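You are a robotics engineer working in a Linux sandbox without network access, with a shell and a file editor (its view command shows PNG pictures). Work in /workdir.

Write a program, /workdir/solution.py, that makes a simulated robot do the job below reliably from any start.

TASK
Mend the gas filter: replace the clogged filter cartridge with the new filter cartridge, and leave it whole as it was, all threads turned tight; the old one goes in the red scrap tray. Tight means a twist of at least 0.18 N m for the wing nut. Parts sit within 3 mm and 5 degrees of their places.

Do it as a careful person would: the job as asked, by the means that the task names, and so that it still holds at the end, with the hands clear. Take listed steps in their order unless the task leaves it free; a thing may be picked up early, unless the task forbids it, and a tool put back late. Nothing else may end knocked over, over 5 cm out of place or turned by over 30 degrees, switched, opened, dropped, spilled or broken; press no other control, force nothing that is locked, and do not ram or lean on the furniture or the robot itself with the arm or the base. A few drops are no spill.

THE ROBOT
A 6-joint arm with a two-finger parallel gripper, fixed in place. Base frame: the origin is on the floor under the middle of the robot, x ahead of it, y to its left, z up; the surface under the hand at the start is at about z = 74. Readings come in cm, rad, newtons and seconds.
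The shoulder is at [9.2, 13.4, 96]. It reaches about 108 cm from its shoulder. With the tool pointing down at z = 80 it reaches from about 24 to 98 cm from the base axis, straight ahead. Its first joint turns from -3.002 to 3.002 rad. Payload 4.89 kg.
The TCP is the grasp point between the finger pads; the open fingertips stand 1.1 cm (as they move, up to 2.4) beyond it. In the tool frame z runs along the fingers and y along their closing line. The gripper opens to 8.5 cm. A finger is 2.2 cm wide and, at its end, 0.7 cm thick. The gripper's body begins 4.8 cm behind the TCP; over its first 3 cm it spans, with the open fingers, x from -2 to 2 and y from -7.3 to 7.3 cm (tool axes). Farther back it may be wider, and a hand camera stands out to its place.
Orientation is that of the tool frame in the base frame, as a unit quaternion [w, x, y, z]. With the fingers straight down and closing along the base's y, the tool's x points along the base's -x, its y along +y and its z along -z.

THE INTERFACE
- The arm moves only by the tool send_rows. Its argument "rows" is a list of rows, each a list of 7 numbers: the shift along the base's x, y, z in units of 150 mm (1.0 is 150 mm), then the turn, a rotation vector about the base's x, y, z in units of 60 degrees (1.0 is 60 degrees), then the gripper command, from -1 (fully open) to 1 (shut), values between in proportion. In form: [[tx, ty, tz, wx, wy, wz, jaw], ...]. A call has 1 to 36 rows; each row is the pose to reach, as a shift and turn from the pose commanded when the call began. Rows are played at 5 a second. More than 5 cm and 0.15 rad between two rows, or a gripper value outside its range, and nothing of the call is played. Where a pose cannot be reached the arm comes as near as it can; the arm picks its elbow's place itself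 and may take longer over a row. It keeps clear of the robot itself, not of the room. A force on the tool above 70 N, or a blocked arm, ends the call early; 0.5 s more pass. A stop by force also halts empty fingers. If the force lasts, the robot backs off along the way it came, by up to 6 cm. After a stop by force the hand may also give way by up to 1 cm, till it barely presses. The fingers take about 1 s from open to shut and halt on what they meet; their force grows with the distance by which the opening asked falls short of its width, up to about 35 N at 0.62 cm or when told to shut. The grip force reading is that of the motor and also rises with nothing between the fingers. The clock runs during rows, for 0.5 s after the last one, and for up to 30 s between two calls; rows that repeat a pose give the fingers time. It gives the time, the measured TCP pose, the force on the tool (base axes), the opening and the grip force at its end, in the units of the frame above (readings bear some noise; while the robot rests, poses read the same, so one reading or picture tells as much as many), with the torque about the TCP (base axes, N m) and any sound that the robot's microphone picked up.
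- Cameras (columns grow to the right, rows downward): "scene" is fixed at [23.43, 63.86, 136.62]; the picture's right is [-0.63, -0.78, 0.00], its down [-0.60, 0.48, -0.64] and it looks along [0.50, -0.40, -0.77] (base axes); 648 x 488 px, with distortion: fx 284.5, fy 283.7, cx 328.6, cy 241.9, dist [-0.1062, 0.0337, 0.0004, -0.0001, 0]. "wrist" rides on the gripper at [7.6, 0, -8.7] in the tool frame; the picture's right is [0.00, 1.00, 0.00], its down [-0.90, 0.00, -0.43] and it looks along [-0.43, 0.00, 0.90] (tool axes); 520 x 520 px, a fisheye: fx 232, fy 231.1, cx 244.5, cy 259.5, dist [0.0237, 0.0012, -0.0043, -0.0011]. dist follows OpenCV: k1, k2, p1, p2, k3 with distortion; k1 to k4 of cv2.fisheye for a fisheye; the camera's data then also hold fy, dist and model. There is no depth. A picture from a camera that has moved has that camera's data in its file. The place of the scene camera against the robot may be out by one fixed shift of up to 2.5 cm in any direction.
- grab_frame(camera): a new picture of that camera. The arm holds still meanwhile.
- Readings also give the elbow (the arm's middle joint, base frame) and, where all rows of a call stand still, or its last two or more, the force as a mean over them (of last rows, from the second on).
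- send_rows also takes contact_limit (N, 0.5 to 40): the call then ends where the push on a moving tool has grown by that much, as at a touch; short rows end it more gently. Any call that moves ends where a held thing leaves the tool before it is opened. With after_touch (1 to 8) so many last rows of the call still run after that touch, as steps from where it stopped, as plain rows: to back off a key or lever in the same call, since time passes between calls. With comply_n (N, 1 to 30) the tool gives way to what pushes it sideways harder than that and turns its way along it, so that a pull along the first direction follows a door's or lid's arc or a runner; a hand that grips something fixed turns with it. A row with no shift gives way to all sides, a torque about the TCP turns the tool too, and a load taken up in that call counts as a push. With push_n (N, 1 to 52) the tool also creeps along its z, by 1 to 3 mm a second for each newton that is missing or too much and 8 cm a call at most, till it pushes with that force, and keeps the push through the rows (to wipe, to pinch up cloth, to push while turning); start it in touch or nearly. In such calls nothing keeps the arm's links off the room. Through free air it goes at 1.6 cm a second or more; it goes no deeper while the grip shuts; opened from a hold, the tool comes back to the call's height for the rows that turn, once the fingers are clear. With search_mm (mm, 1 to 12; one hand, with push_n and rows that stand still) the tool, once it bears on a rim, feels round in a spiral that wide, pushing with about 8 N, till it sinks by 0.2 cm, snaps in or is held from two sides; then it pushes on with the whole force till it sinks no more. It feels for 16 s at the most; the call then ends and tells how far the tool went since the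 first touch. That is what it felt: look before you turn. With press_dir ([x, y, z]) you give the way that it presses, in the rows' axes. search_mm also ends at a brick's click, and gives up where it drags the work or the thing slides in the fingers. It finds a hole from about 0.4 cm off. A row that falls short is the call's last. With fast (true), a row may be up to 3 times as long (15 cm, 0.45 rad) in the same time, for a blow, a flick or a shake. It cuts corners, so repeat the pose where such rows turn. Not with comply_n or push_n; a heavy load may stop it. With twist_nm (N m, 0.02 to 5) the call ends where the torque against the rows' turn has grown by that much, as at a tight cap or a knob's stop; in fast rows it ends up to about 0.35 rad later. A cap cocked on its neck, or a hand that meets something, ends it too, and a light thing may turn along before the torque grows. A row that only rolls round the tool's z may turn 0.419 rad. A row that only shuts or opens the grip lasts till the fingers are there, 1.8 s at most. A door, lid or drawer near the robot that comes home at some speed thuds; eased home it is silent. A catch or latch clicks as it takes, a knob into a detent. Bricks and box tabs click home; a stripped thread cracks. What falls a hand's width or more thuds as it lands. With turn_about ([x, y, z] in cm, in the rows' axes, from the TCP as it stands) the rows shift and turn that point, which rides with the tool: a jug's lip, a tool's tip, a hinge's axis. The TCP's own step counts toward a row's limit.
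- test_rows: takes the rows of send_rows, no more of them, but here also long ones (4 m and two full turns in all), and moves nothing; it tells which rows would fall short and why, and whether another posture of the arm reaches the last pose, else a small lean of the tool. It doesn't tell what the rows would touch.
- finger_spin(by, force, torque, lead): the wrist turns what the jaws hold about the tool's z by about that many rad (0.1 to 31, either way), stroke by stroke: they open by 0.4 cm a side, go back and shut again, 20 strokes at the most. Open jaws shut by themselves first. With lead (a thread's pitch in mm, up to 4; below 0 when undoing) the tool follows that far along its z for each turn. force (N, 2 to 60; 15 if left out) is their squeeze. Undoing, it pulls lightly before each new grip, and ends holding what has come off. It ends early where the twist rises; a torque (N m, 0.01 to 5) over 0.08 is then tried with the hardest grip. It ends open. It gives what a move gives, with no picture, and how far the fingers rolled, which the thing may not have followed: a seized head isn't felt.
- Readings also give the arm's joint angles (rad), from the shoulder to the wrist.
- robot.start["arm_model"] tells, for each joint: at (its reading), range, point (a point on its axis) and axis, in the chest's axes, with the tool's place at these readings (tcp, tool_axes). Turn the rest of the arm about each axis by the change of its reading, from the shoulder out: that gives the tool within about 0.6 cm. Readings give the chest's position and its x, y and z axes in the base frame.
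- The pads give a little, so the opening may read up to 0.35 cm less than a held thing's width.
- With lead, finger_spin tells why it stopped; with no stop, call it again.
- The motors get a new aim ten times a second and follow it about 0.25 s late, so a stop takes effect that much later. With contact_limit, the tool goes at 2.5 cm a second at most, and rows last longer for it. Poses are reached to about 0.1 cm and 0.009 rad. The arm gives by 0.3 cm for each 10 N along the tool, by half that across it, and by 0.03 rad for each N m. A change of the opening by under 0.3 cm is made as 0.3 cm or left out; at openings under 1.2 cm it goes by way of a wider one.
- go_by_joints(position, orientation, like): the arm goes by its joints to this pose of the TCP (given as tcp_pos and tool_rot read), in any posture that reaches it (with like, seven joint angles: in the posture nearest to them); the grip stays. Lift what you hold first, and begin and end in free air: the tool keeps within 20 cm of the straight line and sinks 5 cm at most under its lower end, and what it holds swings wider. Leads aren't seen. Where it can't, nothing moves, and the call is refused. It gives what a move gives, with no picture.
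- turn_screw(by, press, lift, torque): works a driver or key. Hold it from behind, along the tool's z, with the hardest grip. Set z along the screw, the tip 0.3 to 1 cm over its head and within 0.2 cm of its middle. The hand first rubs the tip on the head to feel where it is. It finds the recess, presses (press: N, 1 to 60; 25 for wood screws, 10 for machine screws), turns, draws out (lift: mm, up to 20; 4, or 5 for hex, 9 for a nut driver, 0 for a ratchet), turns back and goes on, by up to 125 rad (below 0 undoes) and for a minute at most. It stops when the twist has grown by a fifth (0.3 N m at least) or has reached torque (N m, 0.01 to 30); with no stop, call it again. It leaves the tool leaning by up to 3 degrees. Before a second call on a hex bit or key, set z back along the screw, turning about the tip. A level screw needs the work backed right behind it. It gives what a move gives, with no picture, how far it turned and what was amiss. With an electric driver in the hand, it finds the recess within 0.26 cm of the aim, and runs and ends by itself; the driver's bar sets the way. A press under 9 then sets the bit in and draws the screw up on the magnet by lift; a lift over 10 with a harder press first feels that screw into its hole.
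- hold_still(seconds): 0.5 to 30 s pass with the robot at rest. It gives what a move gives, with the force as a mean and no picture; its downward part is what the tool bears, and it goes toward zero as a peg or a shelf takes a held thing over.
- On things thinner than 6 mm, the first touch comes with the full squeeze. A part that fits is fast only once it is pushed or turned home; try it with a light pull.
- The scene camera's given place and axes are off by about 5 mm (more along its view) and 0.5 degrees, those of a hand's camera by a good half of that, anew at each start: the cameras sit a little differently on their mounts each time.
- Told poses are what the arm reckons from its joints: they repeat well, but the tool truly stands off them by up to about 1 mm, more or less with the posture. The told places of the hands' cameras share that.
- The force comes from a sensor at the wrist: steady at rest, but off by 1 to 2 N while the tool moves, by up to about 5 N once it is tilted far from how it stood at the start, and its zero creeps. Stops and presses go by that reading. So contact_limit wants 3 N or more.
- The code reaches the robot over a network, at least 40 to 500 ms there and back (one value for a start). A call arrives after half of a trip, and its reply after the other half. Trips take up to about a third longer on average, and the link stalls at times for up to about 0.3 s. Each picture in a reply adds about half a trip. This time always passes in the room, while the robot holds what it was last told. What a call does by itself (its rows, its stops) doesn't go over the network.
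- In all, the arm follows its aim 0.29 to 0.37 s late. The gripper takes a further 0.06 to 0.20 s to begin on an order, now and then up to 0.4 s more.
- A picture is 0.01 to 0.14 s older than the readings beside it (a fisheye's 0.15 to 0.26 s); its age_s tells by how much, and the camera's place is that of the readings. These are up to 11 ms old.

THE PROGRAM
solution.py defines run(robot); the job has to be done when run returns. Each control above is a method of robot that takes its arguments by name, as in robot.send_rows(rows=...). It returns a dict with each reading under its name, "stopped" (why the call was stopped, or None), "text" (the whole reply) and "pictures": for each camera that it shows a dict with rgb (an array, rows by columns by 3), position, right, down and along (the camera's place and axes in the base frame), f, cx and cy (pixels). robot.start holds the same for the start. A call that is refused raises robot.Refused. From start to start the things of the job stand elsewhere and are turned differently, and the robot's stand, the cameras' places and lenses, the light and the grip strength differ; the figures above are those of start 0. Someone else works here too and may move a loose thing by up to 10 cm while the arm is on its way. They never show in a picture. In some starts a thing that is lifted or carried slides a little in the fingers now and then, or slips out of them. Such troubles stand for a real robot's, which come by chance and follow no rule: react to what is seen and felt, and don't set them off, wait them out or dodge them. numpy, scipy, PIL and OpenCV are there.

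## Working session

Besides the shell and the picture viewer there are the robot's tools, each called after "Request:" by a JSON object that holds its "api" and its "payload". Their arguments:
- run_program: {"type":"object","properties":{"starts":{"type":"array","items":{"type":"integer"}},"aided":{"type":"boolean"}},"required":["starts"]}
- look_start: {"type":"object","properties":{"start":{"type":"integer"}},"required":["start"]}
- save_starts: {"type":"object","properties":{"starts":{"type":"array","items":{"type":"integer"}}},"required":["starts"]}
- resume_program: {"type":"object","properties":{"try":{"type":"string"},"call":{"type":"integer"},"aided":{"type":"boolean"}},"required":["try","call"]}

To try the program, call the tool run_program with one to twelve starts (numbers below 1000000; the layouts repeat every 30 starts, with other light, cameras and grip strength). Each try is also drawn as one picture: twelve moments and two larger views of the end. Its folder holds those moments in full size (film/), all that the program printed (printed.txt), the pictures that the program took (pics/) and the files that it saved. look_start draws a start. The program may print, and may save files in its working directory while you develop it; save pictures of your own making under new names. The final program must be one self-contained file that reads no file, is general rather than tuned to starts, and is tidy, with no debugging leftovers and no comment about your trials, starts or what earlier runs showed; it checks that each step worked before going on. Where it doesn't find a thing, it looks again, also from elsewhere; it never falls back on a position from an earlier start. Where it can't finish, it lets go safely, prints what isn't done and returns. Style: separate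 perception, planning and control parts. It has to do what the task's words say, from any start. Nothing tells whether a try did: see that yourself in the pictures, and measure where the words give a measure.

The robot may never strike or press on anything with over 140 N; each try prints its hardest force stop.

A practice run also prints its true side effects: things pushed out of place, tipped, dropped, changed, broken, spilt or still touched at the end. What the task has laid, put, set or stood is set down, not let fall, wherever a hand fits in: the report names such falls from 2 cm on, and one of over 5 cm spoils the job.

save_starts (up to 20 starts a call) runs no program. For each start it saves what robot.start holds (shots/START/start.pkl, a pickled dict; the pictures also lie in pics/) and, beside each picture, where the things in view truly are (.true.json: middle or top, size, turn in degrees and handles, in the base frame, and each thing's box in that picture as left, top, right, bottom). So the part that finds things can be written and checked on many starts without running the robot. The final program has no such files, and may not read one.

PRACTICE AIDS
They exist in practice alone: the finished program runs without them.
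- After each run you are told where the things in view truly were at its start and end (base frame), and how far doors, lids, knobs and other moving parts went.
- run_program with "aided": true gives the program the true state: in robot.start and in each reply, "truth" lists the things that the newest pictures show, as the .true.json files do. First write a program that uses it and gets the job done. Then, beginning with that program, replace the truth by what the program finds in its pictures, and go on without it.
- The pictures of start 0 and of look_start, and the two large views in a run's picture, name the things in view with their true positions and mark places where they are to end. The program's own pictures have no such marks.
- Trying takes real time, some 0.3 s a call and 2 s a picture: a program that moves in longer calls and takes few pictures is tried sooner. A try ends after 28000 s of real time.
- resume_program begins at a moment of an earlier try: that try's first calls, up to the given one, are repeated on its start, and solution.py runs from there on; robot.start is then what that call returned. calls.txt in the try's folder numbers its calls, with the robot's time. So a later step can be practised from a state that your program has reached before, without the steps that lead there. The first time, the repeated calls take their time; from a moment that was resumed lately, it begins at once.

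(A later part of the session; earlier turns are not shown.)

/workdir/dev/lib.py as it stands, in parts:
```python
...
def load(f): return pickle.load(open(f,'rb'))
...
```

```bash
cd /workdir && cat src/p4_job.py
```

```text
# ======================================================================================
# The job
# ======================================================================================

ATTEMPTS = 5
POST_MARGIN = 1.5       # between a carried part and the top of the stud
FINAL_TWIST = 0.33


class Job:
    def __init__(self, robot):
        self.robot = robot
        self.arm = Arm(robot)
        self.scene = Scene(ArmShape(robot.start))
        self.mount_error = np.zeros(3)
        self.wings = 0.0            # line of the nut's wings as the filter was found
        self.hold = None            # how the carried part sits now
        self.first_hold = None      # how it sat when gripped, and what the camera made of that

    # ---- Looking and getting about ---------------------------------------------------

    def look(self):
        view = View(self.arm.picture("wrist"), (self.arm.measured.pos, self.arm.tool_axes), self.arm.reading["width"])
        view.correct(self.mount_error)
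        return view

    def travel(self, goal):
        """Go to a pose through free air, with or without a part."""
        arm = self.arm
        for _ in range(3):
            corners = self.scene.route(arm.pose, goal, arm.reading["width"], self.hold)
            stopped = arm.move(*corners, step=2.5 if self.hold else 3.5, rest=2)
            self.check_grip()
            if not stopped:
                return
            arm.move(arm.pose.shifted(3.0 * UP), step=1.0)
        raise JobError(f"the arm was stopped: {stopped}")

    def look_from(self, pose):
        self.travel(pose)
        return self.look()

    def rise(self):
        """Straight up, until the fingertips are above the loose things and the filter."""
        pose = self.arm.pose
        near_filter = self.scene.filter is not None and level_distance(pose.pos, self.scene.filter) < BODY_RADIUS
        z = BENCH_Z + (NUT.seat + WING_HEIGHT + 1.0 if near_filter else HOVER_HEIGHT) + 2.2
        self.arm.move(pose.at_height(max(z, pose.pos[2])), step=1.5, rest=2)

    # ---- Survey ----------------------------------------------------------------------

    def spot_tray(self):
        """The rough place of the tray, which shows from afar and is close to the filter."""
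        def views():
            yield View(self.robot.start["pictures"]["scene"])
            yield self.look()
            for yaw in (1.2, -1.2):
                yield self.look_from(replace(self.arm.pose, yaw=yaw, lean=0.3))
                yield View(self.arm.picture("scene"))

        for view in views():
            tray = find_tray(view, point([40, 0], BENCH_Z), 90, 1.0)
            if tray:
                return tray[0]
        raise JobError("the scrap tray was not found")

    def survey(self):
        """Find the filter, the tray, the leaflet, the new cartridge and the bare bench."""
        scene, views = self.scene, []
        self.arm.move(self.arm.pose.at_height(max(self.arm.pose.pos[2], OVERLOOK_Z)))
        tray = self.spot_tray()
        for side, turn in ((0, 0), (12, 1.0), (-12, -1.0)):
            views.append(self.look_from(scene.overlook(tray, side, turn)))
            foot, score = best_place(views, filter_score, tray, 45, 0.7, 8.0 * UP)
            if score > 0.45:
                break
        if score < 0.3:
            raise JobError("the filter was not found")
        nearer = np.sign((tray - foot) @ heading(scene.shape.bearing(foot) + np.pi / 2))
        for side, turn in ((0, 0), (-12 * nearer, -0.7 * nearer)):
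            views.append(self.look_from(scene.overlook(foot, side, turn)))
        scene.filter, _ = best_place(views[-2:], filter_score, foot, 4, 0.25, 8.0 * UP)
        scene.tray = find_tray(views[0], tray, 20, 0.5) or (tray, 0.0)
        scene.leaflet = find_leaflet(views, scene.filter)
        scene.bare = bare_bench(views, scene.filter)
        place = self.locate(NEW_CARTRIDGE, views, scene.filter, 45, exact=False)
        scene.loose[NEW_CARTRIDGE] = place or self.search_bench(NEW_CARTRIDGE, scene.filter, 45)

    def measure_filter(self):
        """Find the filter's axis, the nut's wings and the wrist camera's mount error."""
        scene, views = self.scene, []
        for twist in (0.0, -0.6):
            views += [self.look_from(pose) for pose in scene.filter_viewpoints(twist)]
            mount_error, foot, agreeing = calibrate(views, scene.seat(BOWL))
            if agreeing >= 4:
                self.mount_error, scene.filter = mount_error, point(foot, BENCH_Z)
                self.wings, contrast = wing_angle(views, scene.seat(NUT), BRASS)
                if contrast > 0.3:
                    return
        raise JobError("the filter could not be measured")

    # ---- Finding loose parts ---------------------------------------------------------

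    def locate(self, part, views, middle, reach, exact=True):
        """Where the views show the part standing on the bench near middle, or None."""
        def free(feet):
            return self.scene.distance(feet + 0.5 * UP, ignore=(part, "filter", "tray")) > 0

        foot, score = best_place(views, lambda views, feet: standing_score(views, part, feet),
                                 point(middle, BENCH_Z), reach, min(0.4, part.radius / 5), np.array([(part.radius + part.bore) / 2, 0.0, part.height]),
                                 lambda feet: free(feet) & (level_distance(feet, self.scene.filter) > 4.5))
        if score < 0.4:
            return None
        if exact:
            foot, quality = refine_standing(views[0], part, foot, 0.6)
            if quality < 0.4:
                return None
        return Placement(foot, UP, wing_angle(views, foot, BENCH)[0] if part is NUT else 0.0)

    def search_bench(self, part, middle, reach):
        """Look for a part from several places above middle."""
        self.arm.set_opening(FULL_OPENING)
        for side, turn, drop in ((0, 0, 12), (8, 1.2, 12), (-8, -1.2, 12), (0, 0, 0), (14, 0.8, 0), (-14, -0.8, 0)):
            pose = self.scene.overlook(middle, side, turn).shifted(-drop * UP)
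            if self.scene.clearance([pose], FULL_OPENING) > 2.0:
                place = self.locate(part, [self.look_from(pose)], middle, reach, exact=False)
                if place:
                    return place
        raise JobError(f"the {part.name} was not found")

    # ---- Gripping --------------------------------------------------------------------

    def check_grip(self):
        if self.hold and not self.arm.holds(self.hold.part):
            raise PartLost

    def take_hold(self, part, foot):
        """Close on the part that stands at foot and note how it sits."""
        arm = self.arm
        if not arm.close_on(part):
            raise PartLost
        view, pose = self.look(), arm.measured
        if part not in self.scene.stack:
            foot, _ = refine_standing(view, part, foot, 0.3)
        wings = pose.yaw
        if part is NUT:
            wings = wing_angle([view], foot, BRASS if part in self.scene.stack else BENCH)[0]
        self.hold = Hold.between(part, Placement(foot, UP, wings), pose)
        self.first_hold = self.hold, measure_slide(view, pose, self.hold)[0]

    def watch_hold(self):
        """Look how the carried part sits now."""
        self.check_grip()
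        hold, bias = self.first_hold
        slide, quality = measure_slide(self.look(), self.arm.measured, hold)
        slide = slide - bias
        if quality > 0.4:
            self.hold = hold.slid(slide) if (np.abs(slide) > [0.1, 0.15, 0.06]).any() else hold

    def lift(self, height):
        """Raise the held part until its underside is this far above the bench."""
        for _ in range(3):
            missing = BENCH_Z + height - self.hold.placement(self.arm.pose).foot[2]
            if missing < 0.3:
                return
            stopped = self.arm.move(self.arm.pose.shifted(missing * UP), step=0.6, rest=2, contact_limit=15)
            self.check_grip()
            if stopped:
                raise PartLost
            self.watch_hold()

    def release(self, part):
        """Open the fingers gently and draw them away upwards."""
        self.hold = None
        self.arm.set_opening(part.width + 0.6)
        self.arm.set_opening(approach_opening(part))
        self.rise()

    def pick_from_bench(self, part):
        arm, scene = self.arm, self.scene
        for _ in range(ATTEMPTS + 2):
            expected = scene.loose[part]
            pose = scene.choose_grip(part, expected)
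            arm.set_opening(FULL_OPENING)
            view = self.look_from(pose.shifted((HOVER_HEIGHT - part.tips) * UP))
            place = self.locate(part, [view], expected.foot, 13)
            scene.loose[part] = place or self.search_bench(part, expected.foot, 25)
            if not place or level_distance(place.foot, expected.foot) > 1.5:
                continue
            if self.descend_round(part, place):
                self.take_hold(part, scene.loose[part].foot)
                del scene.loose[part]
                self.lift(HOVER_HEIGHT)
                return
            self.rise()
        raise JobError(f"the {part.name} could not be picked up")

    def descend_round(self, part, place):
        """Bring the open fingers down round a part; whether it then stands between them."""
        arm = self.arm
        pose = self.scene.choose_grip(part, place)
        arm.opening = approach_opening(part)
        self.travel(pose.shifted((HOVER_HEIGHT - part.tips) * UP))
        if arm.move(pose, step=0.5, rest=2, contact_limit=TOUCH + 1):
            return False
        seen = self.locate(part, [self.look()], place.foot, 1.5)
        if seen is None or level_distance(seen.foot, place.foot) > 0.8:
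            return False
        if part is NUT and abs(wrap(seen.wings - place.wings, np.pi)) > 0.3:
            self.scene.loose[part] = seen
            return False
        self.scene.loose[part] = seen
        arm.move(pose.shifted(seen.foot - place.foot), step=0.3)
        return True

    def pick_from_post(self, part):
        arm, scene = self.arm, self.scene
        pose = grip_pose(part, scene.seat(part), scene.shape.bearing(scene.filter))
        arm.opening = approach_opening(part)
        self.travel(pose.at_height(BENCH_Z + STUD_TOP + 3.5))
        if arm.move(pose, step=0.5, contact_limit=TOUCH + 1):
            raise PartLost
        self.take_hold(part, scene.seat(part))
        scene.stack.remove(part)
        self.lift(STUD_TOP + POST_MARGIN)

    # ---- Putting down ----------------------------------------------------------------

    def carry_over(self, foot, height, yaw):
        """Carry the part until it hangs upright above foot, this far above the bench."""
        self.travel(self.hold.pose_for(point(foot, BENCH_Z + height), yaw))

    def lower_onto(self, foot, quick_until):
        """Lower the part onto foot until it touches; how far above foot it then is."""
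        arm = self.arm
        pose = self.hold.pose_for(foot, arm.pose.yaw)
        stopped = None
        if arm.pose.pos[2] > pose.pos[2] + quick_until:
            stopped = arm.move(pose.shifted(quick_until * UP), step=0.5, contact_limit=TOUCH)
        if not stopped:
            arm.lower_to(pose.shifted(-0.8 * UP), step=0.2)
        self.check_grip()
        return self.hold.placement(arm.measured).foot[2] - foot[2]

    def park(self):
        """Stand the carried part on a free place of the bench."""
        scene, part, taken = self.scene, self.hold.part, []
        for _ in range(ATTEMPTS):
            spot = scene.parking_spot(taken)
            yaw = scene.carrying_yaw(self.hold, [spot, spot + HOVER_HEIGHT * UP], self.arm.pose.yaw)
            self.carry_over(spot, HOVER_HEIGHT, yaw)
            self.watch_hold()
            if self.lower_onto(spot, 1.5) < 0.8:
                scene.loose[part] = Placement(spot, UP, self.hold.placement(self.arm.pose).wings)
                self.release(part)
                return
            taken.append(spot)
            self.lift(HOVER_HEIGHT)
        raise JobError(f"the {part.name} could not be set down")

    def put_in_tray(self):
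        scene, part = self.scene, self.hold.part
        for _ in range(ATTEMPTS):
            floor = scene.tray[0] + TRAY_FLOOR * UP
            yaw = scene.carrying_yaw(self.hold, [floor, floor + HOVER_HEIGHT * UP], self.arm.pose.yaw, ("tray",))
            self.carry_over(floor, HOVER_HEIGHT, yaw)
            scene.tray = find_tray(self.look(), scene.tray[0], 24, 0.5) or scene.tray
            if level_distance(scene.tray[0], floor) > 2.0:
                continue
            self.watch_hold()
            if self.lower_onto(floor, 1.5) < 0.8:
                scene.loose[part] = Placement(floor, UP)
                self.release(part)
                return
            self.lift(HOVER_HEIGHT)
        raise JobError(f"the {part.name} could not be set in the tray")

    def align_over_post(self, yaw):
        """Hang the part upright and centred above the stud."""
        for _ in range(3):
            hold = self.hold
            self.carry_over(self.scene.filter, STUD_TOP + POST_MARGIN, yaw)
            self.watch_hold()
            if np.linalg.norm(self.hold.foot - hold.foot) < 0.1:
                break
        self.carry_over(self.scene.filter, STUD_TOP + POST_MARGIN, yaw)

    def put_on_post(self):
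        arm, scene, part = self.arm, self.scene, self.hold.part
        seat = scene.seat(part)
        feet = [seat, scene.filter + (STUD_TOP + POST_MARGIN) * UP]
        yaw = scene.carrying_yaw(self.hold, feet, scene.shape.bearing(seat), ("filter",))
        for _ in range(ATTEMPTS):
            self.align_over_post(yaw)
            short = self.lower_onto(seat, 99.0)
            for _ in range(2):
                if short > 0.35:
                    arm.feel_for_hole(10)
                    self.check_grip()
                    self.watch_hold()
                    short = self.hold.placement(arm.measured).foot[2] - seat[2]
            if short <= 0.35:
                scene.stack.append(part)
                self.release(part)
                return
            self.lift(STUD_TOP + POST_MARGIN)
        raise JobError(f"the {part.name} does not go onto the post")

    # ---- The wing nut ----------------------------------------------------------------

    def regrip_nut(self, way):
        """Let go of the threaded nut and take it again with room to turn it this way."""
        arm = self.arm
        place = self.hold.placement(arm.pose)
        pose = self.scene.nut_grip(point(self.scene.filter, place.foot[2]), place.wings, way)
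        self.hold = None
        arm.set_opening(approach_opening(NUT))
        arm.roll(pose.yaw - arm.pose.yaw)
        arm.move(pose, rest=2)
        unloaded = arm.upward_force
        if not arm.close_on(NUT):
            raise PartLost
        self.hold = Hold.between(NUT, replace(place, foot=point(self.scene.filter, place.foot[2])), pose)
        return unloaded

    def nut_is_threaded(self, unloaded):
        """Whether the held nut resists a light pull."""
        pose = self.arm.pose
        self.arm.move(pose.shifted(0.35 * UP), step=0.2, rest=3)
        self.check_grip()
        if unloaded - self.arm.upward_force < 2.5:
            if not self.arm.move(pose.shifted(1.0 * UP), step=0.15, contact_limit=TOUCH):
                return False
        self.arm.move(pose, step=0.2)
        return True

    def turn_nut(self, way, **options):
        """One stroke, following the thread; way 1 undoes. Gives why it was stopped."""
        angle = way * min(np.pi, self.scene.shape.room_to_turn(self.arm.pose, way))
        return self.arm.roll(angle, THREAD_PITCH * angle / (2 * np.pi), **options)

    def unscrew_nut(self):
        """Turn the nut off the stud; it ends in the fingers."""
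        arm, scene = self.arm, self.scene
        pose = scene.nut_grip(scene.seat(NUT), self.wings, 1)
        arm.opening = approach_opening(NUT)
        self.travel(pose.shifted(3.5 * UP))
        if arm.move(pose, step=0.3, rest=3, contact_limit=TOUCH + 1):
            raise JobError("the fingers do not get down to the wing nut")
        unloaded = arm.upward_force
        self.take_hold(NUT, scene.seat(NUT))
        self.hold = Hold.between(NUT, Placement(scene.seat(NUT), UP, self.wings), pose)
        for _ in range(40):
            self.turn_nut(1)
            if not self.nut_is_threaded(unloaded):
                scene.stack.remove(NUT)
                self.first_hold = self.hold, self.first_hold[1]
                self.lift(STUD_TOP + POST_MARGIN)
                return
            unloaded = self.regrip_nut(1)
        raise JobError("the wing nut does not come off")

    def start_nut(self):
        """Set the carried nut on the stud and turn it until its thread has caught."""
        arm, scene = self.arm, self.scene
        tip = scene.filter + STUD_TOP * UP
        yaw = scene.nut_grip(tip, self.wings + 0.4, -1).yaw
        for attempt in range(2 * ATTEMPTS):
            self.align_over_post(yaw)
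            unloaded = arm.upward_force
            aim = tip + 0.12 * np.sqrt(attempt) * heading(2.4 * attempt)
            arm.move(self.hold.pose_for(aim + 0.8 * UP, yaw), step=0.5)
            self.lower_onto(aim, 99.0)
            arm.move(self.hold.pose_for(aim, yaw).at_height(arm.pose.pos[2] - 0.12), rest=2)
            self.turn_nut(-1, step=0.2, twist_nm=0.15)
            if self.nut_is_threaded(unloaded):
                scene.stack.append(NUT)
                return
            self.lift(STUD_TOP + POST_MARGIN)
        raise JobError("the wing nut does not catch its thread")

    def tighten_nut(self):
        """Run the started nut down to the bowl and turn it tight."""
        arm, scene = self.arm, self.scene
        self.hold = replace(self.hold, foot=(scene.filter + (STUD_TOP - 0.2) * UP - arm.pose.pos) @ arm.pose.axes)
        for _ in range(40):
            self.regrip_nut(-1)
            if self.turn_nut(-1, step=0.2, twist_nm=0.15):
                break
        self.regrip_nut(-1)
        for _ in range(30):
            arm.roll(-0.05)
            arm.rest()
            if arm.twist > FINAL_TWIST:
                arm.roll(0.02)
                self.release(NUT)
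                return
        raise JobError("the wing nut does not get tight")

    # ---- The whole -------------------------------------------------------------------

    def transfer(self, part, deliver):
        """Pick a part up from wherever it is and deliver it, anew whenever it is lost."""
        for _ in range(ATTEMPTS):
            try:
                if self.hold is None:
                    (self.pick_from_post if part in self.scene.stack else self.pick_from_bench)(part)
                deliver()
                return
            except PartLost:
                self.recover(part)
        raise JobError(f"the {part.name} keeps getting lost")

    def recover(self, part):
        """Find out where a part is that has left the fingers."""
        scene, last = self.scene, self.arm.measured.pos
        self.release(part)
        if level_distance(last, scene.filter) < 1.5:
            if part not in scene.stack:
                scene.stack.append(part)
        else:
            scene.loose[part] = Placement(point(last, BENCH_Z), UP)

    def steps(self):
        """The steps of the job, in order."""
        def move(part, deliver):
            return lambda: self.transfer(part, deliver)

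        return [("find the things", self.survey),
                ("measure the filter", self.measure_filter),
                ("unscrew the wing nut", self.unscrew_nut),
                ("set the wing nut aside", move(NUT, self.park)),
                ("take off the bowl", move(BOWL, self.park)),
                ("take off the ring", move(RING, self.park)),
                ("put the clogged cartridge in the tray", move(OLD_CARTRIDGE, self.put_in_tray)),
                ("fit the new cartridge", move(NEW_CARTRIDGE, self.put_on_post)),
                ("fit the ring", move(RING, self.put_on_post)),
                ("fit the bowl", move(BOWL, self.put_on_post)),
                ("start the wing nut", move(NUT, self.start_nut)),
                ("tighten the wing nut", self.tighten_nut),
                ("clear the hand", self.withdraw)]

    def withdraw(self):
        self.look_from(self.scene.overlook(self.scene.filter))


def run(robot):
    job = Job(robot)
    steps = job.steps()
    for index, (_, step) in enumerate(steps):
        try:
            step()
        except (JobError, PartLost, robot.Refused) as error:
            print(f"Stopped: {error}. Not done: " + "; ".join(name for name, _ in steps[index:]) + ".")
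            return
    print("The filter is mended.")
```

```bash
cd /workdir && cat dev/logger.py dev/lib.py dev/ev.py dev/lg.sh dev/nocomp.py
```

```text
# ---- practice only ----
import pickle as _pk, time as _tm, traceback as _tb
_LOG=open('log.txt','w'); _DEPTH=[0]; _FRAMES=[]; _N=[0]; _CLK=[0.0]
def _w(*a): _LOG.write('%4d %5.1f '%(_N[0],_CLK[0])+'  '*_DEPTH[0]+' '.join(map(str,a))+'\n'); _LOG.flush()
def _f(x):
    if isinstance(x,Part): return x.name.split()[-1] if 'cartridge' not in x.name else x.name.split()[0]
    if isinstance(x,Pose): return 'P(%s y%.0f l%.0f)'%(_f(x.pos),np.degrees(x.yaw),np.degrees(x.lean))
    if isinstance(x,Placement): return 'Pl(%s w%.0f%s)'%(_f(x.foot),np.degrees(x.wings),'' if x.axis[2]>0.999 else ' a'+_f(x.axis))
    if isinstance(x,Hold): return 'H(%s l%.1f w%.0f)'%(_f(x.foot),np.degrees(x.lean),np.degrees(x.wings))
    if isinstance(x,View): return 'V%s'%x.picture.get('n','')
    if isinstance(x,np.ndarray): return '['+' '.join('%.2f'%v for v in x)+']' if x.ndim==1 and x.size<9 else 'arr'
    if isinstance(x,(float,np.floating)): return '%.2f'%x
    if isinstance(x,(list,tuple)): return '('+','.join(_f(v) for v in x[:8])+')'
    if x is None or isinstance(x,(str,int,bool,np.bool_)): return str(x)[:70]
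    return getattr(x,'__name__','.')
def _wrapm(cls,name):
    fn=getattr(cls,name)
    def g(self,*a,**k):
        _w('>',name,*map(_f,a)); _DEPTH[0]+=1
        try: r=fn(self,*a,**k)
        except BaseException as e: _DEPTH[0]-=1; _w('!',name,type(e).__name__,e); raise
        _DEPTH[0]-=1
        if r is not None or name in('take_hold','watch_hold','locate'): _w('<',name,_f(r if r is not None or name=='locate' else self.hold))
        return r
    g.__name__=name; setattr(cls,name,g)
def _wrapf(name):
    fn=globals()[name]
    def g(*a,**k):
        t=_tm.process_time(); r=fn(*a,**k); _w('=',name,*[_f(x) for x in a[:2] if isinstance(x,(Part,View)) or isinstance(x,list) and isinstance(x[0],View)],'->',_f(r),'%.1fs'%(_tm.process_time()-t)); return r
    globals()[name]=g
for _n,_v in list(vars(Job).items()):
    if callable(_v) and _n not in('__init__','look','check_grip','steps','look_from','travel','rise','carry_over'): _wrapm(Job,_n)
for _n in('best_place','refine_standing','measure_slide','calibrate','wing_angle','find_tray','find_leaflet','find_lying','fit_lying'):
    if _n in globals(): _wrapf(_n)
_JOB=[None]; _init=Job.__init__
def _i(self,r): _init(self,r); _JOB[0]=self
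Job.__init__=_i
_SHORT={'wing nut':'nut','filter bowl':'bowl','swarf catcher ring':'ring','clogged filter cartridge':'clogged','new filter cartridge':'new','red scrap tray':'tray'}
class _Proxy:
    def __init__(s,r): s.r=r; s.start=r.start; s.Refused=r.Refused; s.last=r.start; s.seen={}
    def send_rows(s,**k):
        try: r=s.r.send_rows(**k)
        except s.Refused as e: _w('REFUSED',e); raise
        _N[0]+=1; _CLK[0]=r['clock']; s.last=r
        j=r['joint angles']; extra=[l for l in r['text'].split('\n') if 'sound' in l.lower() or 'hear' in l.lower()]
        _w('.',len(k['rows']),*[a[:7] for a in k if a!='rows'],r['tcp_pos'],'y%.0f'%np.degrees(j[0]-j[-1]),'F',r.get('mean force',r['force']),'T',r['ft_torque'][2],'w',r['width'],'g',r['gripper_force'],('STOP '+r['stopped'][:110]) if r['stopped'] else '',*extra)
        if 'search_mm' in k: _w('TEXT',r['text'][:400].replace('\n',' | '))
        return r
    def grab_frame(s,**k):
        r=s.r.grab_frame(**k); _N[0]+=1; p=r['pictures'][k['camera']]; p['n']=_N[0]
        q={a:b for a,b in p.items() if a!='rgb'}
        _FRAMES.append(dict(n=_N[0],cam=k['camera'],pic=q,png=cv2.imencode('.png',p['rgb'])[1],mount=_JOB[0].mount_error.copy(),filter=_JOB[0].scene.filter,hold=None if _JOB[0].hold is None else dict(part=_f(_JOB[0].hold.part),foot=_JOB[0].hold.foot,lean=_JOB[0].hold.lean,wings=_JOB[0].hold.wings),truth=r.get('truth'),last={a:b for a,b in s.last.items() if a not in('pictures','truth')}))
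        ch=[]
        for t in r.get('truth') or []:
            if t['name'] in _SHORT:
                v='%s%s y%.0f t%.0f'%(_SHORT[t['name']],t['centre'],t['yaw'],t['tilt'])
                if s.seen.get(t['name'])!=v: ch.append(v)
                s.seen[t['name']]=v
        _w('PIC',*ch)
        return r
    def __getattr__(s,n):
        f=getattr(s.r,n)
        def g(**k):
            r=f(**k); _N[0]+=1; _w('.',n,r.get('text','')[:200].replace('\n',' | ')); return r
        return g
_run=run
def run(robot):
    try: _run(_Proxy(robot))
    except Exception: _w(_tb.format_exc()); print('CRASH',_tb.format_exc()[-300:])
    finally: _pk.dump(_FRAMES,open('frames.pkl','wb'))
import pickle,glob,json,time,sys,os
for _f in sorted(glob.glob('/workdir/src/p*.py')): exec(compile(open(_f).read(),_f,'exec'))
def load(f): return pickle.load(open(f,'rb'))
def qR(q): return Rotation.from_quat([q[1],q[2],q[3],q[0]]).as_matrix()
def oldview(f):
    d=load(f); l=d['last']; return View(d['pic'],(np.array(l['tcp_pos']),qR(l['tool_rot'])),l['width'])
def truths(s):
    th={}
    for c in ('scene','wrist'):
        for t in json.load(open(f'/workdir/shots/{s%30}/pics/000_{c}.true.json'))['things']: th[t['name']]=t
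    return th
def showcol(v):
    return np.clip(v.colours@np.array([[200,80,0],[160,160,160],[0,220,255],[0,0,255]]),0,255).astype(np.uint8)
import re
SHORT={'wing nut':'nut','filter bowl':'bowl','swarf catcher ring':'ring','clogged filter cartridge':'clogged','new filter cartridge':'new','red scrap tray':'tray'}
PARTS={'nut':NUT,'bowl':BOWL,'ring':RING,'clogged':OLD_CARTRIDGE,'new':NEW_CARTRIDGE}
class Run:
    def __init__(s,name):
        s.name=name; s.dir='/workdir/runs/'+name; s.fr={f['n']:f for f in load(s.dir+'/frames.pkl')}; s.log=open(s.dir+'/log.txt').read().split('\n'); s.m=np.zeros(3); s.start=int(name.split('start')[1])
        last=s.fr[max(s.fr)]
        if 'mount' in last: s.m=last['mount'][:3]; s.filter=last['filter']
        if len(last['mount'])==6 and os.path.exists('/workdir/dev/cal.pkl'): s.m,s.filter=load('/workdir/dev/cal.pkl')[name]
    def rgb(s,n):
        if 'png' in s.fr[n]: return cv2.imdecode(s.fr[n]['png'],1)
        return cv2.imread(sorted(glob.glob(s.dir+'/pics/*.png'))[2+sorted(s.fr).index(n)])[:,:,::-1]
    def view(s,n):
        f=s.fr[n]; l=f['last']; v=View(dict(f['pic'],rgb=s.rgb(n)),(np.array(l['tcp_pos']),qR(l['tool_rot'])),l['width']); v.correct(s.m); return v
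    def pose(s,n):
        a=Arm.__new__(Arm); a.reading=s.fr[n]['last']; return a.measured
    def truth(s,n,name):
        for t in s.fr[n]['truth'] or []:
            if SHORT.get(t['name'])==name: return t
    def foot(s,n,name):
        t=s.truth(n,name); return None if t is None else np.array(t['centre'])-UP*(1.1 if name=='nut' else PARTS[name].height/2)
    def frames(s,step):
        """(n, part) of pictures taken inside a step"""
        out=[]; part=None; stack=[]
        for l in s.log:
            w=l.split()
            if len(w)<3 or not w[0].isdigit(): continue
            depth=(len(l[11:])-len(l[11:].lstrip()))//2
            if w[2]=='>':
                stack=stack[:depth]+[w[3]]
                if len(w)>4 and w[4] in PARTS: part=w[4]
            if w[2]=='PIC' and depth and stack[depth-1]==step: out.append((int(w[0]),part))
        return out
def crop(v,c,h,S=360,pts=None,label='',gamma=0.6):
    u=v.project(c); x0,y0=int(u[0])-h,int(u[1])-h
    im=np.pad(v.picture['rgb'],((200,200),(200,200),(0,0)))[y0+200:y0+200+2*h,x0+200:x0+200+2*h,::-1]
    im=cv2.resize(im,(S,S),interpolation=cv2.INTER_CUBIC); im=(255*(im/255.)**gamma).astype(np.uint8)
    if pts is not None:
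        for q in v.project(pts): cv2.circle(im,tuple(int(round(x)) for x in (q-[x0,y0]+.5)*S/(2*h)-.5),1,(0,0,255),-1)
    cv2.putText(im,label,(3,14),0,0.5,(0,255,0),1); return im
def montage(ims,cols,out='/tmp/a.png'):
    ims=list(ims)
    while len(ims)%cols: ims.append(ims[0]*0)
    cv2.imwrite(out,np.vstack([np.hstack(ims[i:i+cols]) for i in range(0,len(ims),cols)]))
from lib import *
for d in sorted(glob.glob('/workdir/runs/%s_*'%sys.argv[1]),key=lambda x:int(x.split('start')[1])):
    R=Run(d.split('/')[-1]); out=[]; prev=None; seen={}
    for n in sorted(R.fr):
        f=R.fr[n]; h=f['hold']
        if h and R.truth(n,h['part']):
            p=R.pose(n); t=R.truth(n,h['part']); c=(np.array(t['centre'])-p.pos)@p.axes
            key=(h['part'],); P=PARTS[h['part']]
            if prev is None or prev[0]!=key: prev=(key,np.array([0,0,fingertip_reach(P.width)+P.tips-(1.1 if P is NUT else P.height/2)]) if abs(p.lean)<0.05 else c,0)
            if np.linalg.norm(c-prev[1])>0.22 or abs(t['tilt']-prev[2])>1: out.append('%d %s d%s t%d'%(n,h['part'],(c-prev[1]).round(1)[[0,2]].tolist(),t['tilt']))
            prev=(key,c,t['tilt'])
        elif not h: prev=None
        for t in f['truth'] or []:
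            k=SHORT.get(t['name'])
            if not k: continue
            if h and h['part']==k: seen.pop(k,None); continue
            if k in seen and np.linalg.norm(np.array(t['centre'])-seen[k])>0.5 and not(k=='nut' and t['centre'][2]>84): out.append('%d MOVED %s %.1f t%d'%(n,k,np.linalg.norm(np.array(t['centre'])-seen[k]),t['tilt']))
            seen[k]=np.array(t['centre'])
    out+=['%s %s'%(l.split()[0],' '.join(l.split()[3:5])) for l in R.log if '> recover' in l or '> search_bench' in l]
    out+=['%s search_mm'%l.split()[0] for l in R.log if 'TEXT' in l]
    out.sort(key=lambda x:int(x.split()[0]))
    print(R.start,':','; '.join(out[:int(sys.argv[2]) if len(sys.argv)>2 else 22]))
#!/bin/bash
# lg.sh run from to [all]
f=/workdir/runs/$1/log.txt
awk -v a=$2 -v b=$3 '$1>=a && $1<=b' $f | if [ -z "$4" ]; then grep -v '^ *[0-9]* *[0-9.]* *\. .*[0-9] *$' | grep -v 'turn_nut\|regrip_nut\|nut_is_thr\|> watch_hold\|> locate\|< locate\|PIC$'; else cat; fi | sed 's/  */ /g; s/ [0-9.]*s$//; s/, / /g' | cut -c1-170

def watch_hold(self):
    self.check_grip(); measure_slide(self.look(), self.arm.measured, self.first_hold[0])
Job.watch_hold=watch_hold
```

View /workdir/start0/pics/000_wrist.png

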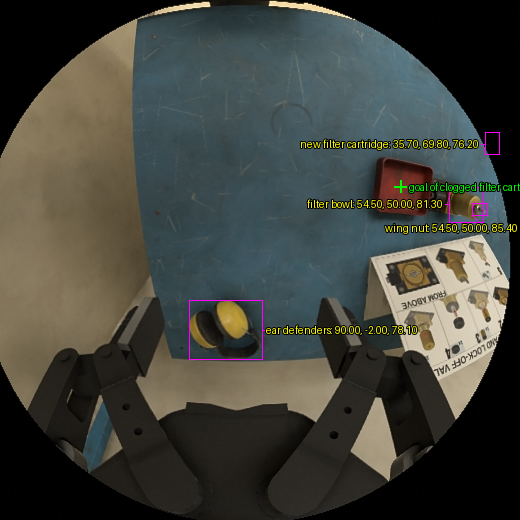

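```bash
cd /workdir && cat dev/t7.py dev/t2.py dev/t8.py dev/t9.py dev/t5.py dev/lay.py; ls runs | tail -30; cat shots/0/pics/000_wrist.true.json | python -c "
import json,sys
d=json.load(sys.stdin)
for t in d['things']: print(t)"
```

```text
from lib import *
np.set_printoptions(linewidth=200,suppress=True)
errs={}; bad=[]; ims=[]
for d in sorted(sum([glob.glob('/workdir/runs/%s_*'%a) for a in sys.argv[1:]],[])):
    R=Run(d.split('/')[-1])
    for n,_ in R.frames('watch_hold'):
        h=R.fr[n]['hold']; p=h['part']; t=R.truth(n,p); P=PARTS[p]
        if t is None or t['tilt']>30 or n>270: continue
        pose=R.pose(n); v=R.view(n); hc=1.1 if P is NUT else P.height/2
        g=grip_pose(P,np.zeros(3),0.0,h['lean']); hold=Hold.between(P,Placement(np.zeros(3),UP),g); hold=replace(hold,wings=h['wings'])
        sl,q=measure_slide(v,pose,hold); pl=hold.slid(sl).placement(pose)
        e=(pl.foot+hc*pl.axis-t['centre'])@pose.axes; et=np.degrees(np.arccos(pl.axis[2]))*np.sign(sl[2]) if t['tilt']==0 else np.degrees(np.arccos(pl.axis[2]))-t['tilt']
        errs.setdefault(p,[]).append([e[0],e[2],et,q])
        if abs(e[0])>0.2 or abs(e[2])>0.3 or abs(et)>5:
            print(R.name,n,p,e.round(2),round(et),t['tilt'],round(q,2)); ims.append(crop(v,np.array(t['centre']),int(22+17*P.radius),320,outline(P,pl,v.eye)[0][::2],f'{R.start} {n}'))
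for k,e in errs.items(): e=np.array(e); print(k,len(e),np.median(e,0).round(2),e.std(0).round(2),e[:,3].min().round(2))
if ims: montage(ims[:15],5)
from lib import *
for R in sorted(glob.glob('/workdir/runs/011_*')):
    s=int(R.split('start')[1]); th=truths(s); c=point(th['filter bowl']['centre'],74); n=point(th['new filter cartridge']['centre'],74)
    fs=sorted(glob.glob(R+'/shot*.pkl')); vs=[oldview(f) for f in fs[:3]]
    sc=Scene(ArmShape(load(f'/workdir/shots/{s%30}/start.pkl'))); sc.filter=c; sc.leaflet=find_leaflet(vs,c); sc.bare=bare_bench(vs,c); sc.tray=find_tray(vs[0],point(th['scrap']['top'],74),20,.5)
    sc.loose[NEW_CARTRIDGE]=Placement(n,UP); t=time.time(); o=f'{s} vp{len(sc.filter_viewpoints(0))}'
    for p in (NUT,BOWL,RING):
        sp=sc.parking_spot(); sc.loose[p]=Placement(sp,UP); o+=' %s'%(sp-c)[:2].round(0)
    sc.stack=[]
    g=sc.choose_grip(NEW_CARTRIDGE,sc.loose[NEW_CARTRIDGE]); o+=' yaw %.0f lean %.0f gap %.1f'%(np.degrees(g.yaw-sc.shape.bearing(n)),np.degrees(g.lean),sc.clearance([g],6.4,ignore=(NEW_CARTRIDGE,)))
    h=Hold.between(NEW_CARTRIDGE,sc.loose.pop(NEW_CARTRIDGE),g); y=sc.carrying_yaw(h,[sc.seat(h.part),c+12.7*UP],sc.shape.bearing(c),("filter",))
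    r=sc.route(g.shifted(7.3*UP),h.pose_for(c+12.7*UP,y),3.8,h)
    print(o,'myaw %.0f'%np.degrees(y-sc.shape.bearing(c)),[round(p.pos[2]) for p in r],'t%.1f'%(time.time()-t))
print(vars(sc.shape))
from lib import *
ims=[]
for name,lo,hi,p in (('014_start5',231,250,'nut'),('014_start23',112,120,'nut'),('014_start25',258,270,'nut'),('014_start2',187,193,'ring')):
    R=Run(name)
    for n in sorted(R.fr):
        if lo<=n<=hi and R.truth(n,p):
            t=R.truth(n,p); v=R.view(n); d=np.linalg.norm(v.eye-t['centre']); ims.append(crop(v,np.array(t['centre']),int(232*(3.2 if name=='014_start5' else 6)/d),380,None,f"{R.start} {n} y{t['yaw']} t{t['tilt']} z{t['foot_top_z']}",0.8))
print(len(ims)); montage(ims[:12],4)
from lib import *
def ortho(v,c,half,res,ticks=True):
    g=grid_round(c,half,res); im=sample(v.picture['rgb'][:,:,::-1].copy(),v.project(g)); im=(255*(im/255.)**0.7).astype(np.uint8)
    for k in range(-int(half),int(half)+1):
        p=int(round((k+half)/res))
        for m in range(-int(half),int(half)+1): cv2.circle(im,(p,int(round((m+half)/res))),2 if k%5==0 and m%5==0 else 1,(0,0,255),-1)
    return im
R=Run('014_start25'); c=np.array([54.5,45,74.]); fs=[n for n,_ in R.frames('measure_filter')]
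ims=[ortho(R.view(fs[0]),c+0.5*UP,9,1/28),ortho(R.view(fs[2]),c+4.4*UP,9,1/28),ortho(R.view(fs[2]),c+2.4*UP,9,1/28)]
R5=Run('014_start5'); t=R5.truth(236,'nut'); v=R5.view(236); ims.append(cv2.resize(ortho(v,np.array(t['centre']),3,1/84),ims[0].shape[:2])); print(t,v.eye)
R2=Run('014_start2'); n=[n for n in R2.fr if 160<n<190]; c2=np.array([59.5,50,74])
best=sorted(n,key=lambda k:-level_distance(R2.view(k).eye,c2)*R2.view(k).sees(c2+2*UP))
B=[box for box in ()]
for k in best[:2]:
    v=R2.view(k); ims.append(crop(v,c2+3*UP,90,505,None,str(k)))
montage(ims,3)
from lib import *
np.set_printoptions(linewidth=200,suppress=True)
BA=load('ba.pkl'); M={}; errs={}
for name in BA:
    R=Run(name); R.m=np.zeros(3); c=point(truths(R.start)['filter bowl']['centre'],74+BOWL.seat); lid=replace(BOWL,arcs=BOWL.arcs[:2])
    vs=[R.view(n) for n,_ in R.frames('measure_filter')[:6]]
    m,f,q=calibrate(vs,c+[.3,-.3,0]); M[name]=(m,point(f,74)); R.m=m
    print(R.start,'q',q,'axis',(f-c)[:2].round(2),'dm',(m-BA[name][:3]).round(2))
    for st in('pick_from_bench','descend_round','take_hold'):
        for n,p in R.frames(st):
            t=R.truth(n,p)
            if t is None or t['tilt']>0 or R.foot(n,p)[2]>74.2: continue
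            f=point(R.foot(n,p),74); v=R.view(n)
            if level_distance(v.tool[0],f)>8: continue
            g,q=refine_standing(v,PARTS[p],f+[.2,-.15,0],0.6); errs.setdefault((p,st),[]).append([*((g-f)@v.tool[1])[:2],q])
for k,e in sorted(errs.items()): e=np.array(e); print(k,len(e),e.mean(0).round(2),e.std(0).round(2),np.abs(e[:,:2]).max(0).round(2),e[:,2].min().round(2))
pickle.dump(M,open('cal.pkl','wb'))
from lib import *
def canvas():
    im=np.full((300,220,3),255,np.uint8); return im
def px(p): return (int(round(p[0]*1.8)),int(round(150-p[1]*1.6*1.0)))
def px(p): return (int(round(p[0]*1.6)),int(round(150-p[1]*1.6)))
def rect(im,c,a,l,w,col):
    P=[np.array([c[0],c[1],0])+sx*l/2*heading(a)+sy*w/2*heading(a+np.pi/2) for sx,sy in((1,1),(1,-1),(-1,-1),(-1,1))]
    cv2.polylines(im,[np.array([px(p) for p in P])],True,col,1)
def draw(s):
    th=truths(s); im=canvas(); cv2.putText(im,str(s),(3,14),0,0.5,(0,0,0),1); cv2.circle(im,px((6,0)),4,(0,0,0),1); cv2.circle(im,px((6,0)),int(92*1.6),(200,200,200),1)
    cv2.circle(im,px(th['filter bowl']['centre']),5,(0,160,200),-1); cv2.circle(im,px(th['new filter cartridge']['centre']),3,(0,160,0),-1)
    cv2.circle(im,px(th['scrap']['top']),9,(0,0,255),1)
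    if 'filter leaflet' in th: t=th['filter leaflet']; rect(im,t['centre'],np.radians(t['yaw']),42,19.3,(255,0,0))
    if 'ear defenders' in th: cv2.circle(im,px(th['ear defenders']['centre']),14,(0,0,0),1)
    cv2.rectangle(im,(0,0),(219,299),(0,0,0),1)
    return im
if __name__=='__main__':
    ims=[draw(s) for s in range(30)]+[canvas()]*2
    cv2.imwrite('/tmp/a.png',np.vstack([np.hstack(ims[i:i+8]) for i in range(0,32,8)]))
011_start21
011_start23
011_start25
011_start3
011_start31
011_start43
011_start58
011_start8
012_start0
012_start1
012_start2
012_start3
012_start4
012_start5
013_start0
013_start13
013_start2
013_start8
014_start0
014_start1
014_start11
014_start14
014_start17
014_start2
014_start21
014_start23
014_start25
014_start3
014_start5
014_start8
{'name': 'new filter cartridge', 'centre': [35.7, 69.8, 76.2], 'size': [3.8, 3.8, 4.4], 'yaw': 162.0, 'tilt': 0, 'foot_top_z': [74.0, 78.4], 'box': [485, 132, 499, 154]}
{'name': 'filter bowl', 'centre': [54.5, 50.0, 81.3], 'size': [5.4, 5.4, 5.9], 'yaw': -90.0, 'tilt': 0, 'foot_top_z': [78.4, 84.3], 'box': [449, 187, 483, 222]}
{'name': 'wing nut', 'centre': [54.5, 50.0, 85.4], 'size': [4.4, 1.8, 2.2], 'yaw': -90.0, 'tilt': 0, 'foot_top_z': [84.3, 86.5], 'box': [472, 203, 487, 215]}
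{'name': 'scrap', 'top': [53.9, 34.8, 74.4], 'size': [13.4, 10.4], 'yaw': -90.0}
{'name': 'ear defenders', 'centre': [90.0, -2.0, 78.1], 'size': [12.6, 19.1, 8.2], 'yaw': -60.0, 'tilt': 0, 'foot_top_z': [74.0, 82.2], 'handles': [[97.8, 2.5, 75.7]], 'box': [189, 300, 262, 359]}
```

```bash
cd /workdir/dev && python t8.py
```

```text
10
```

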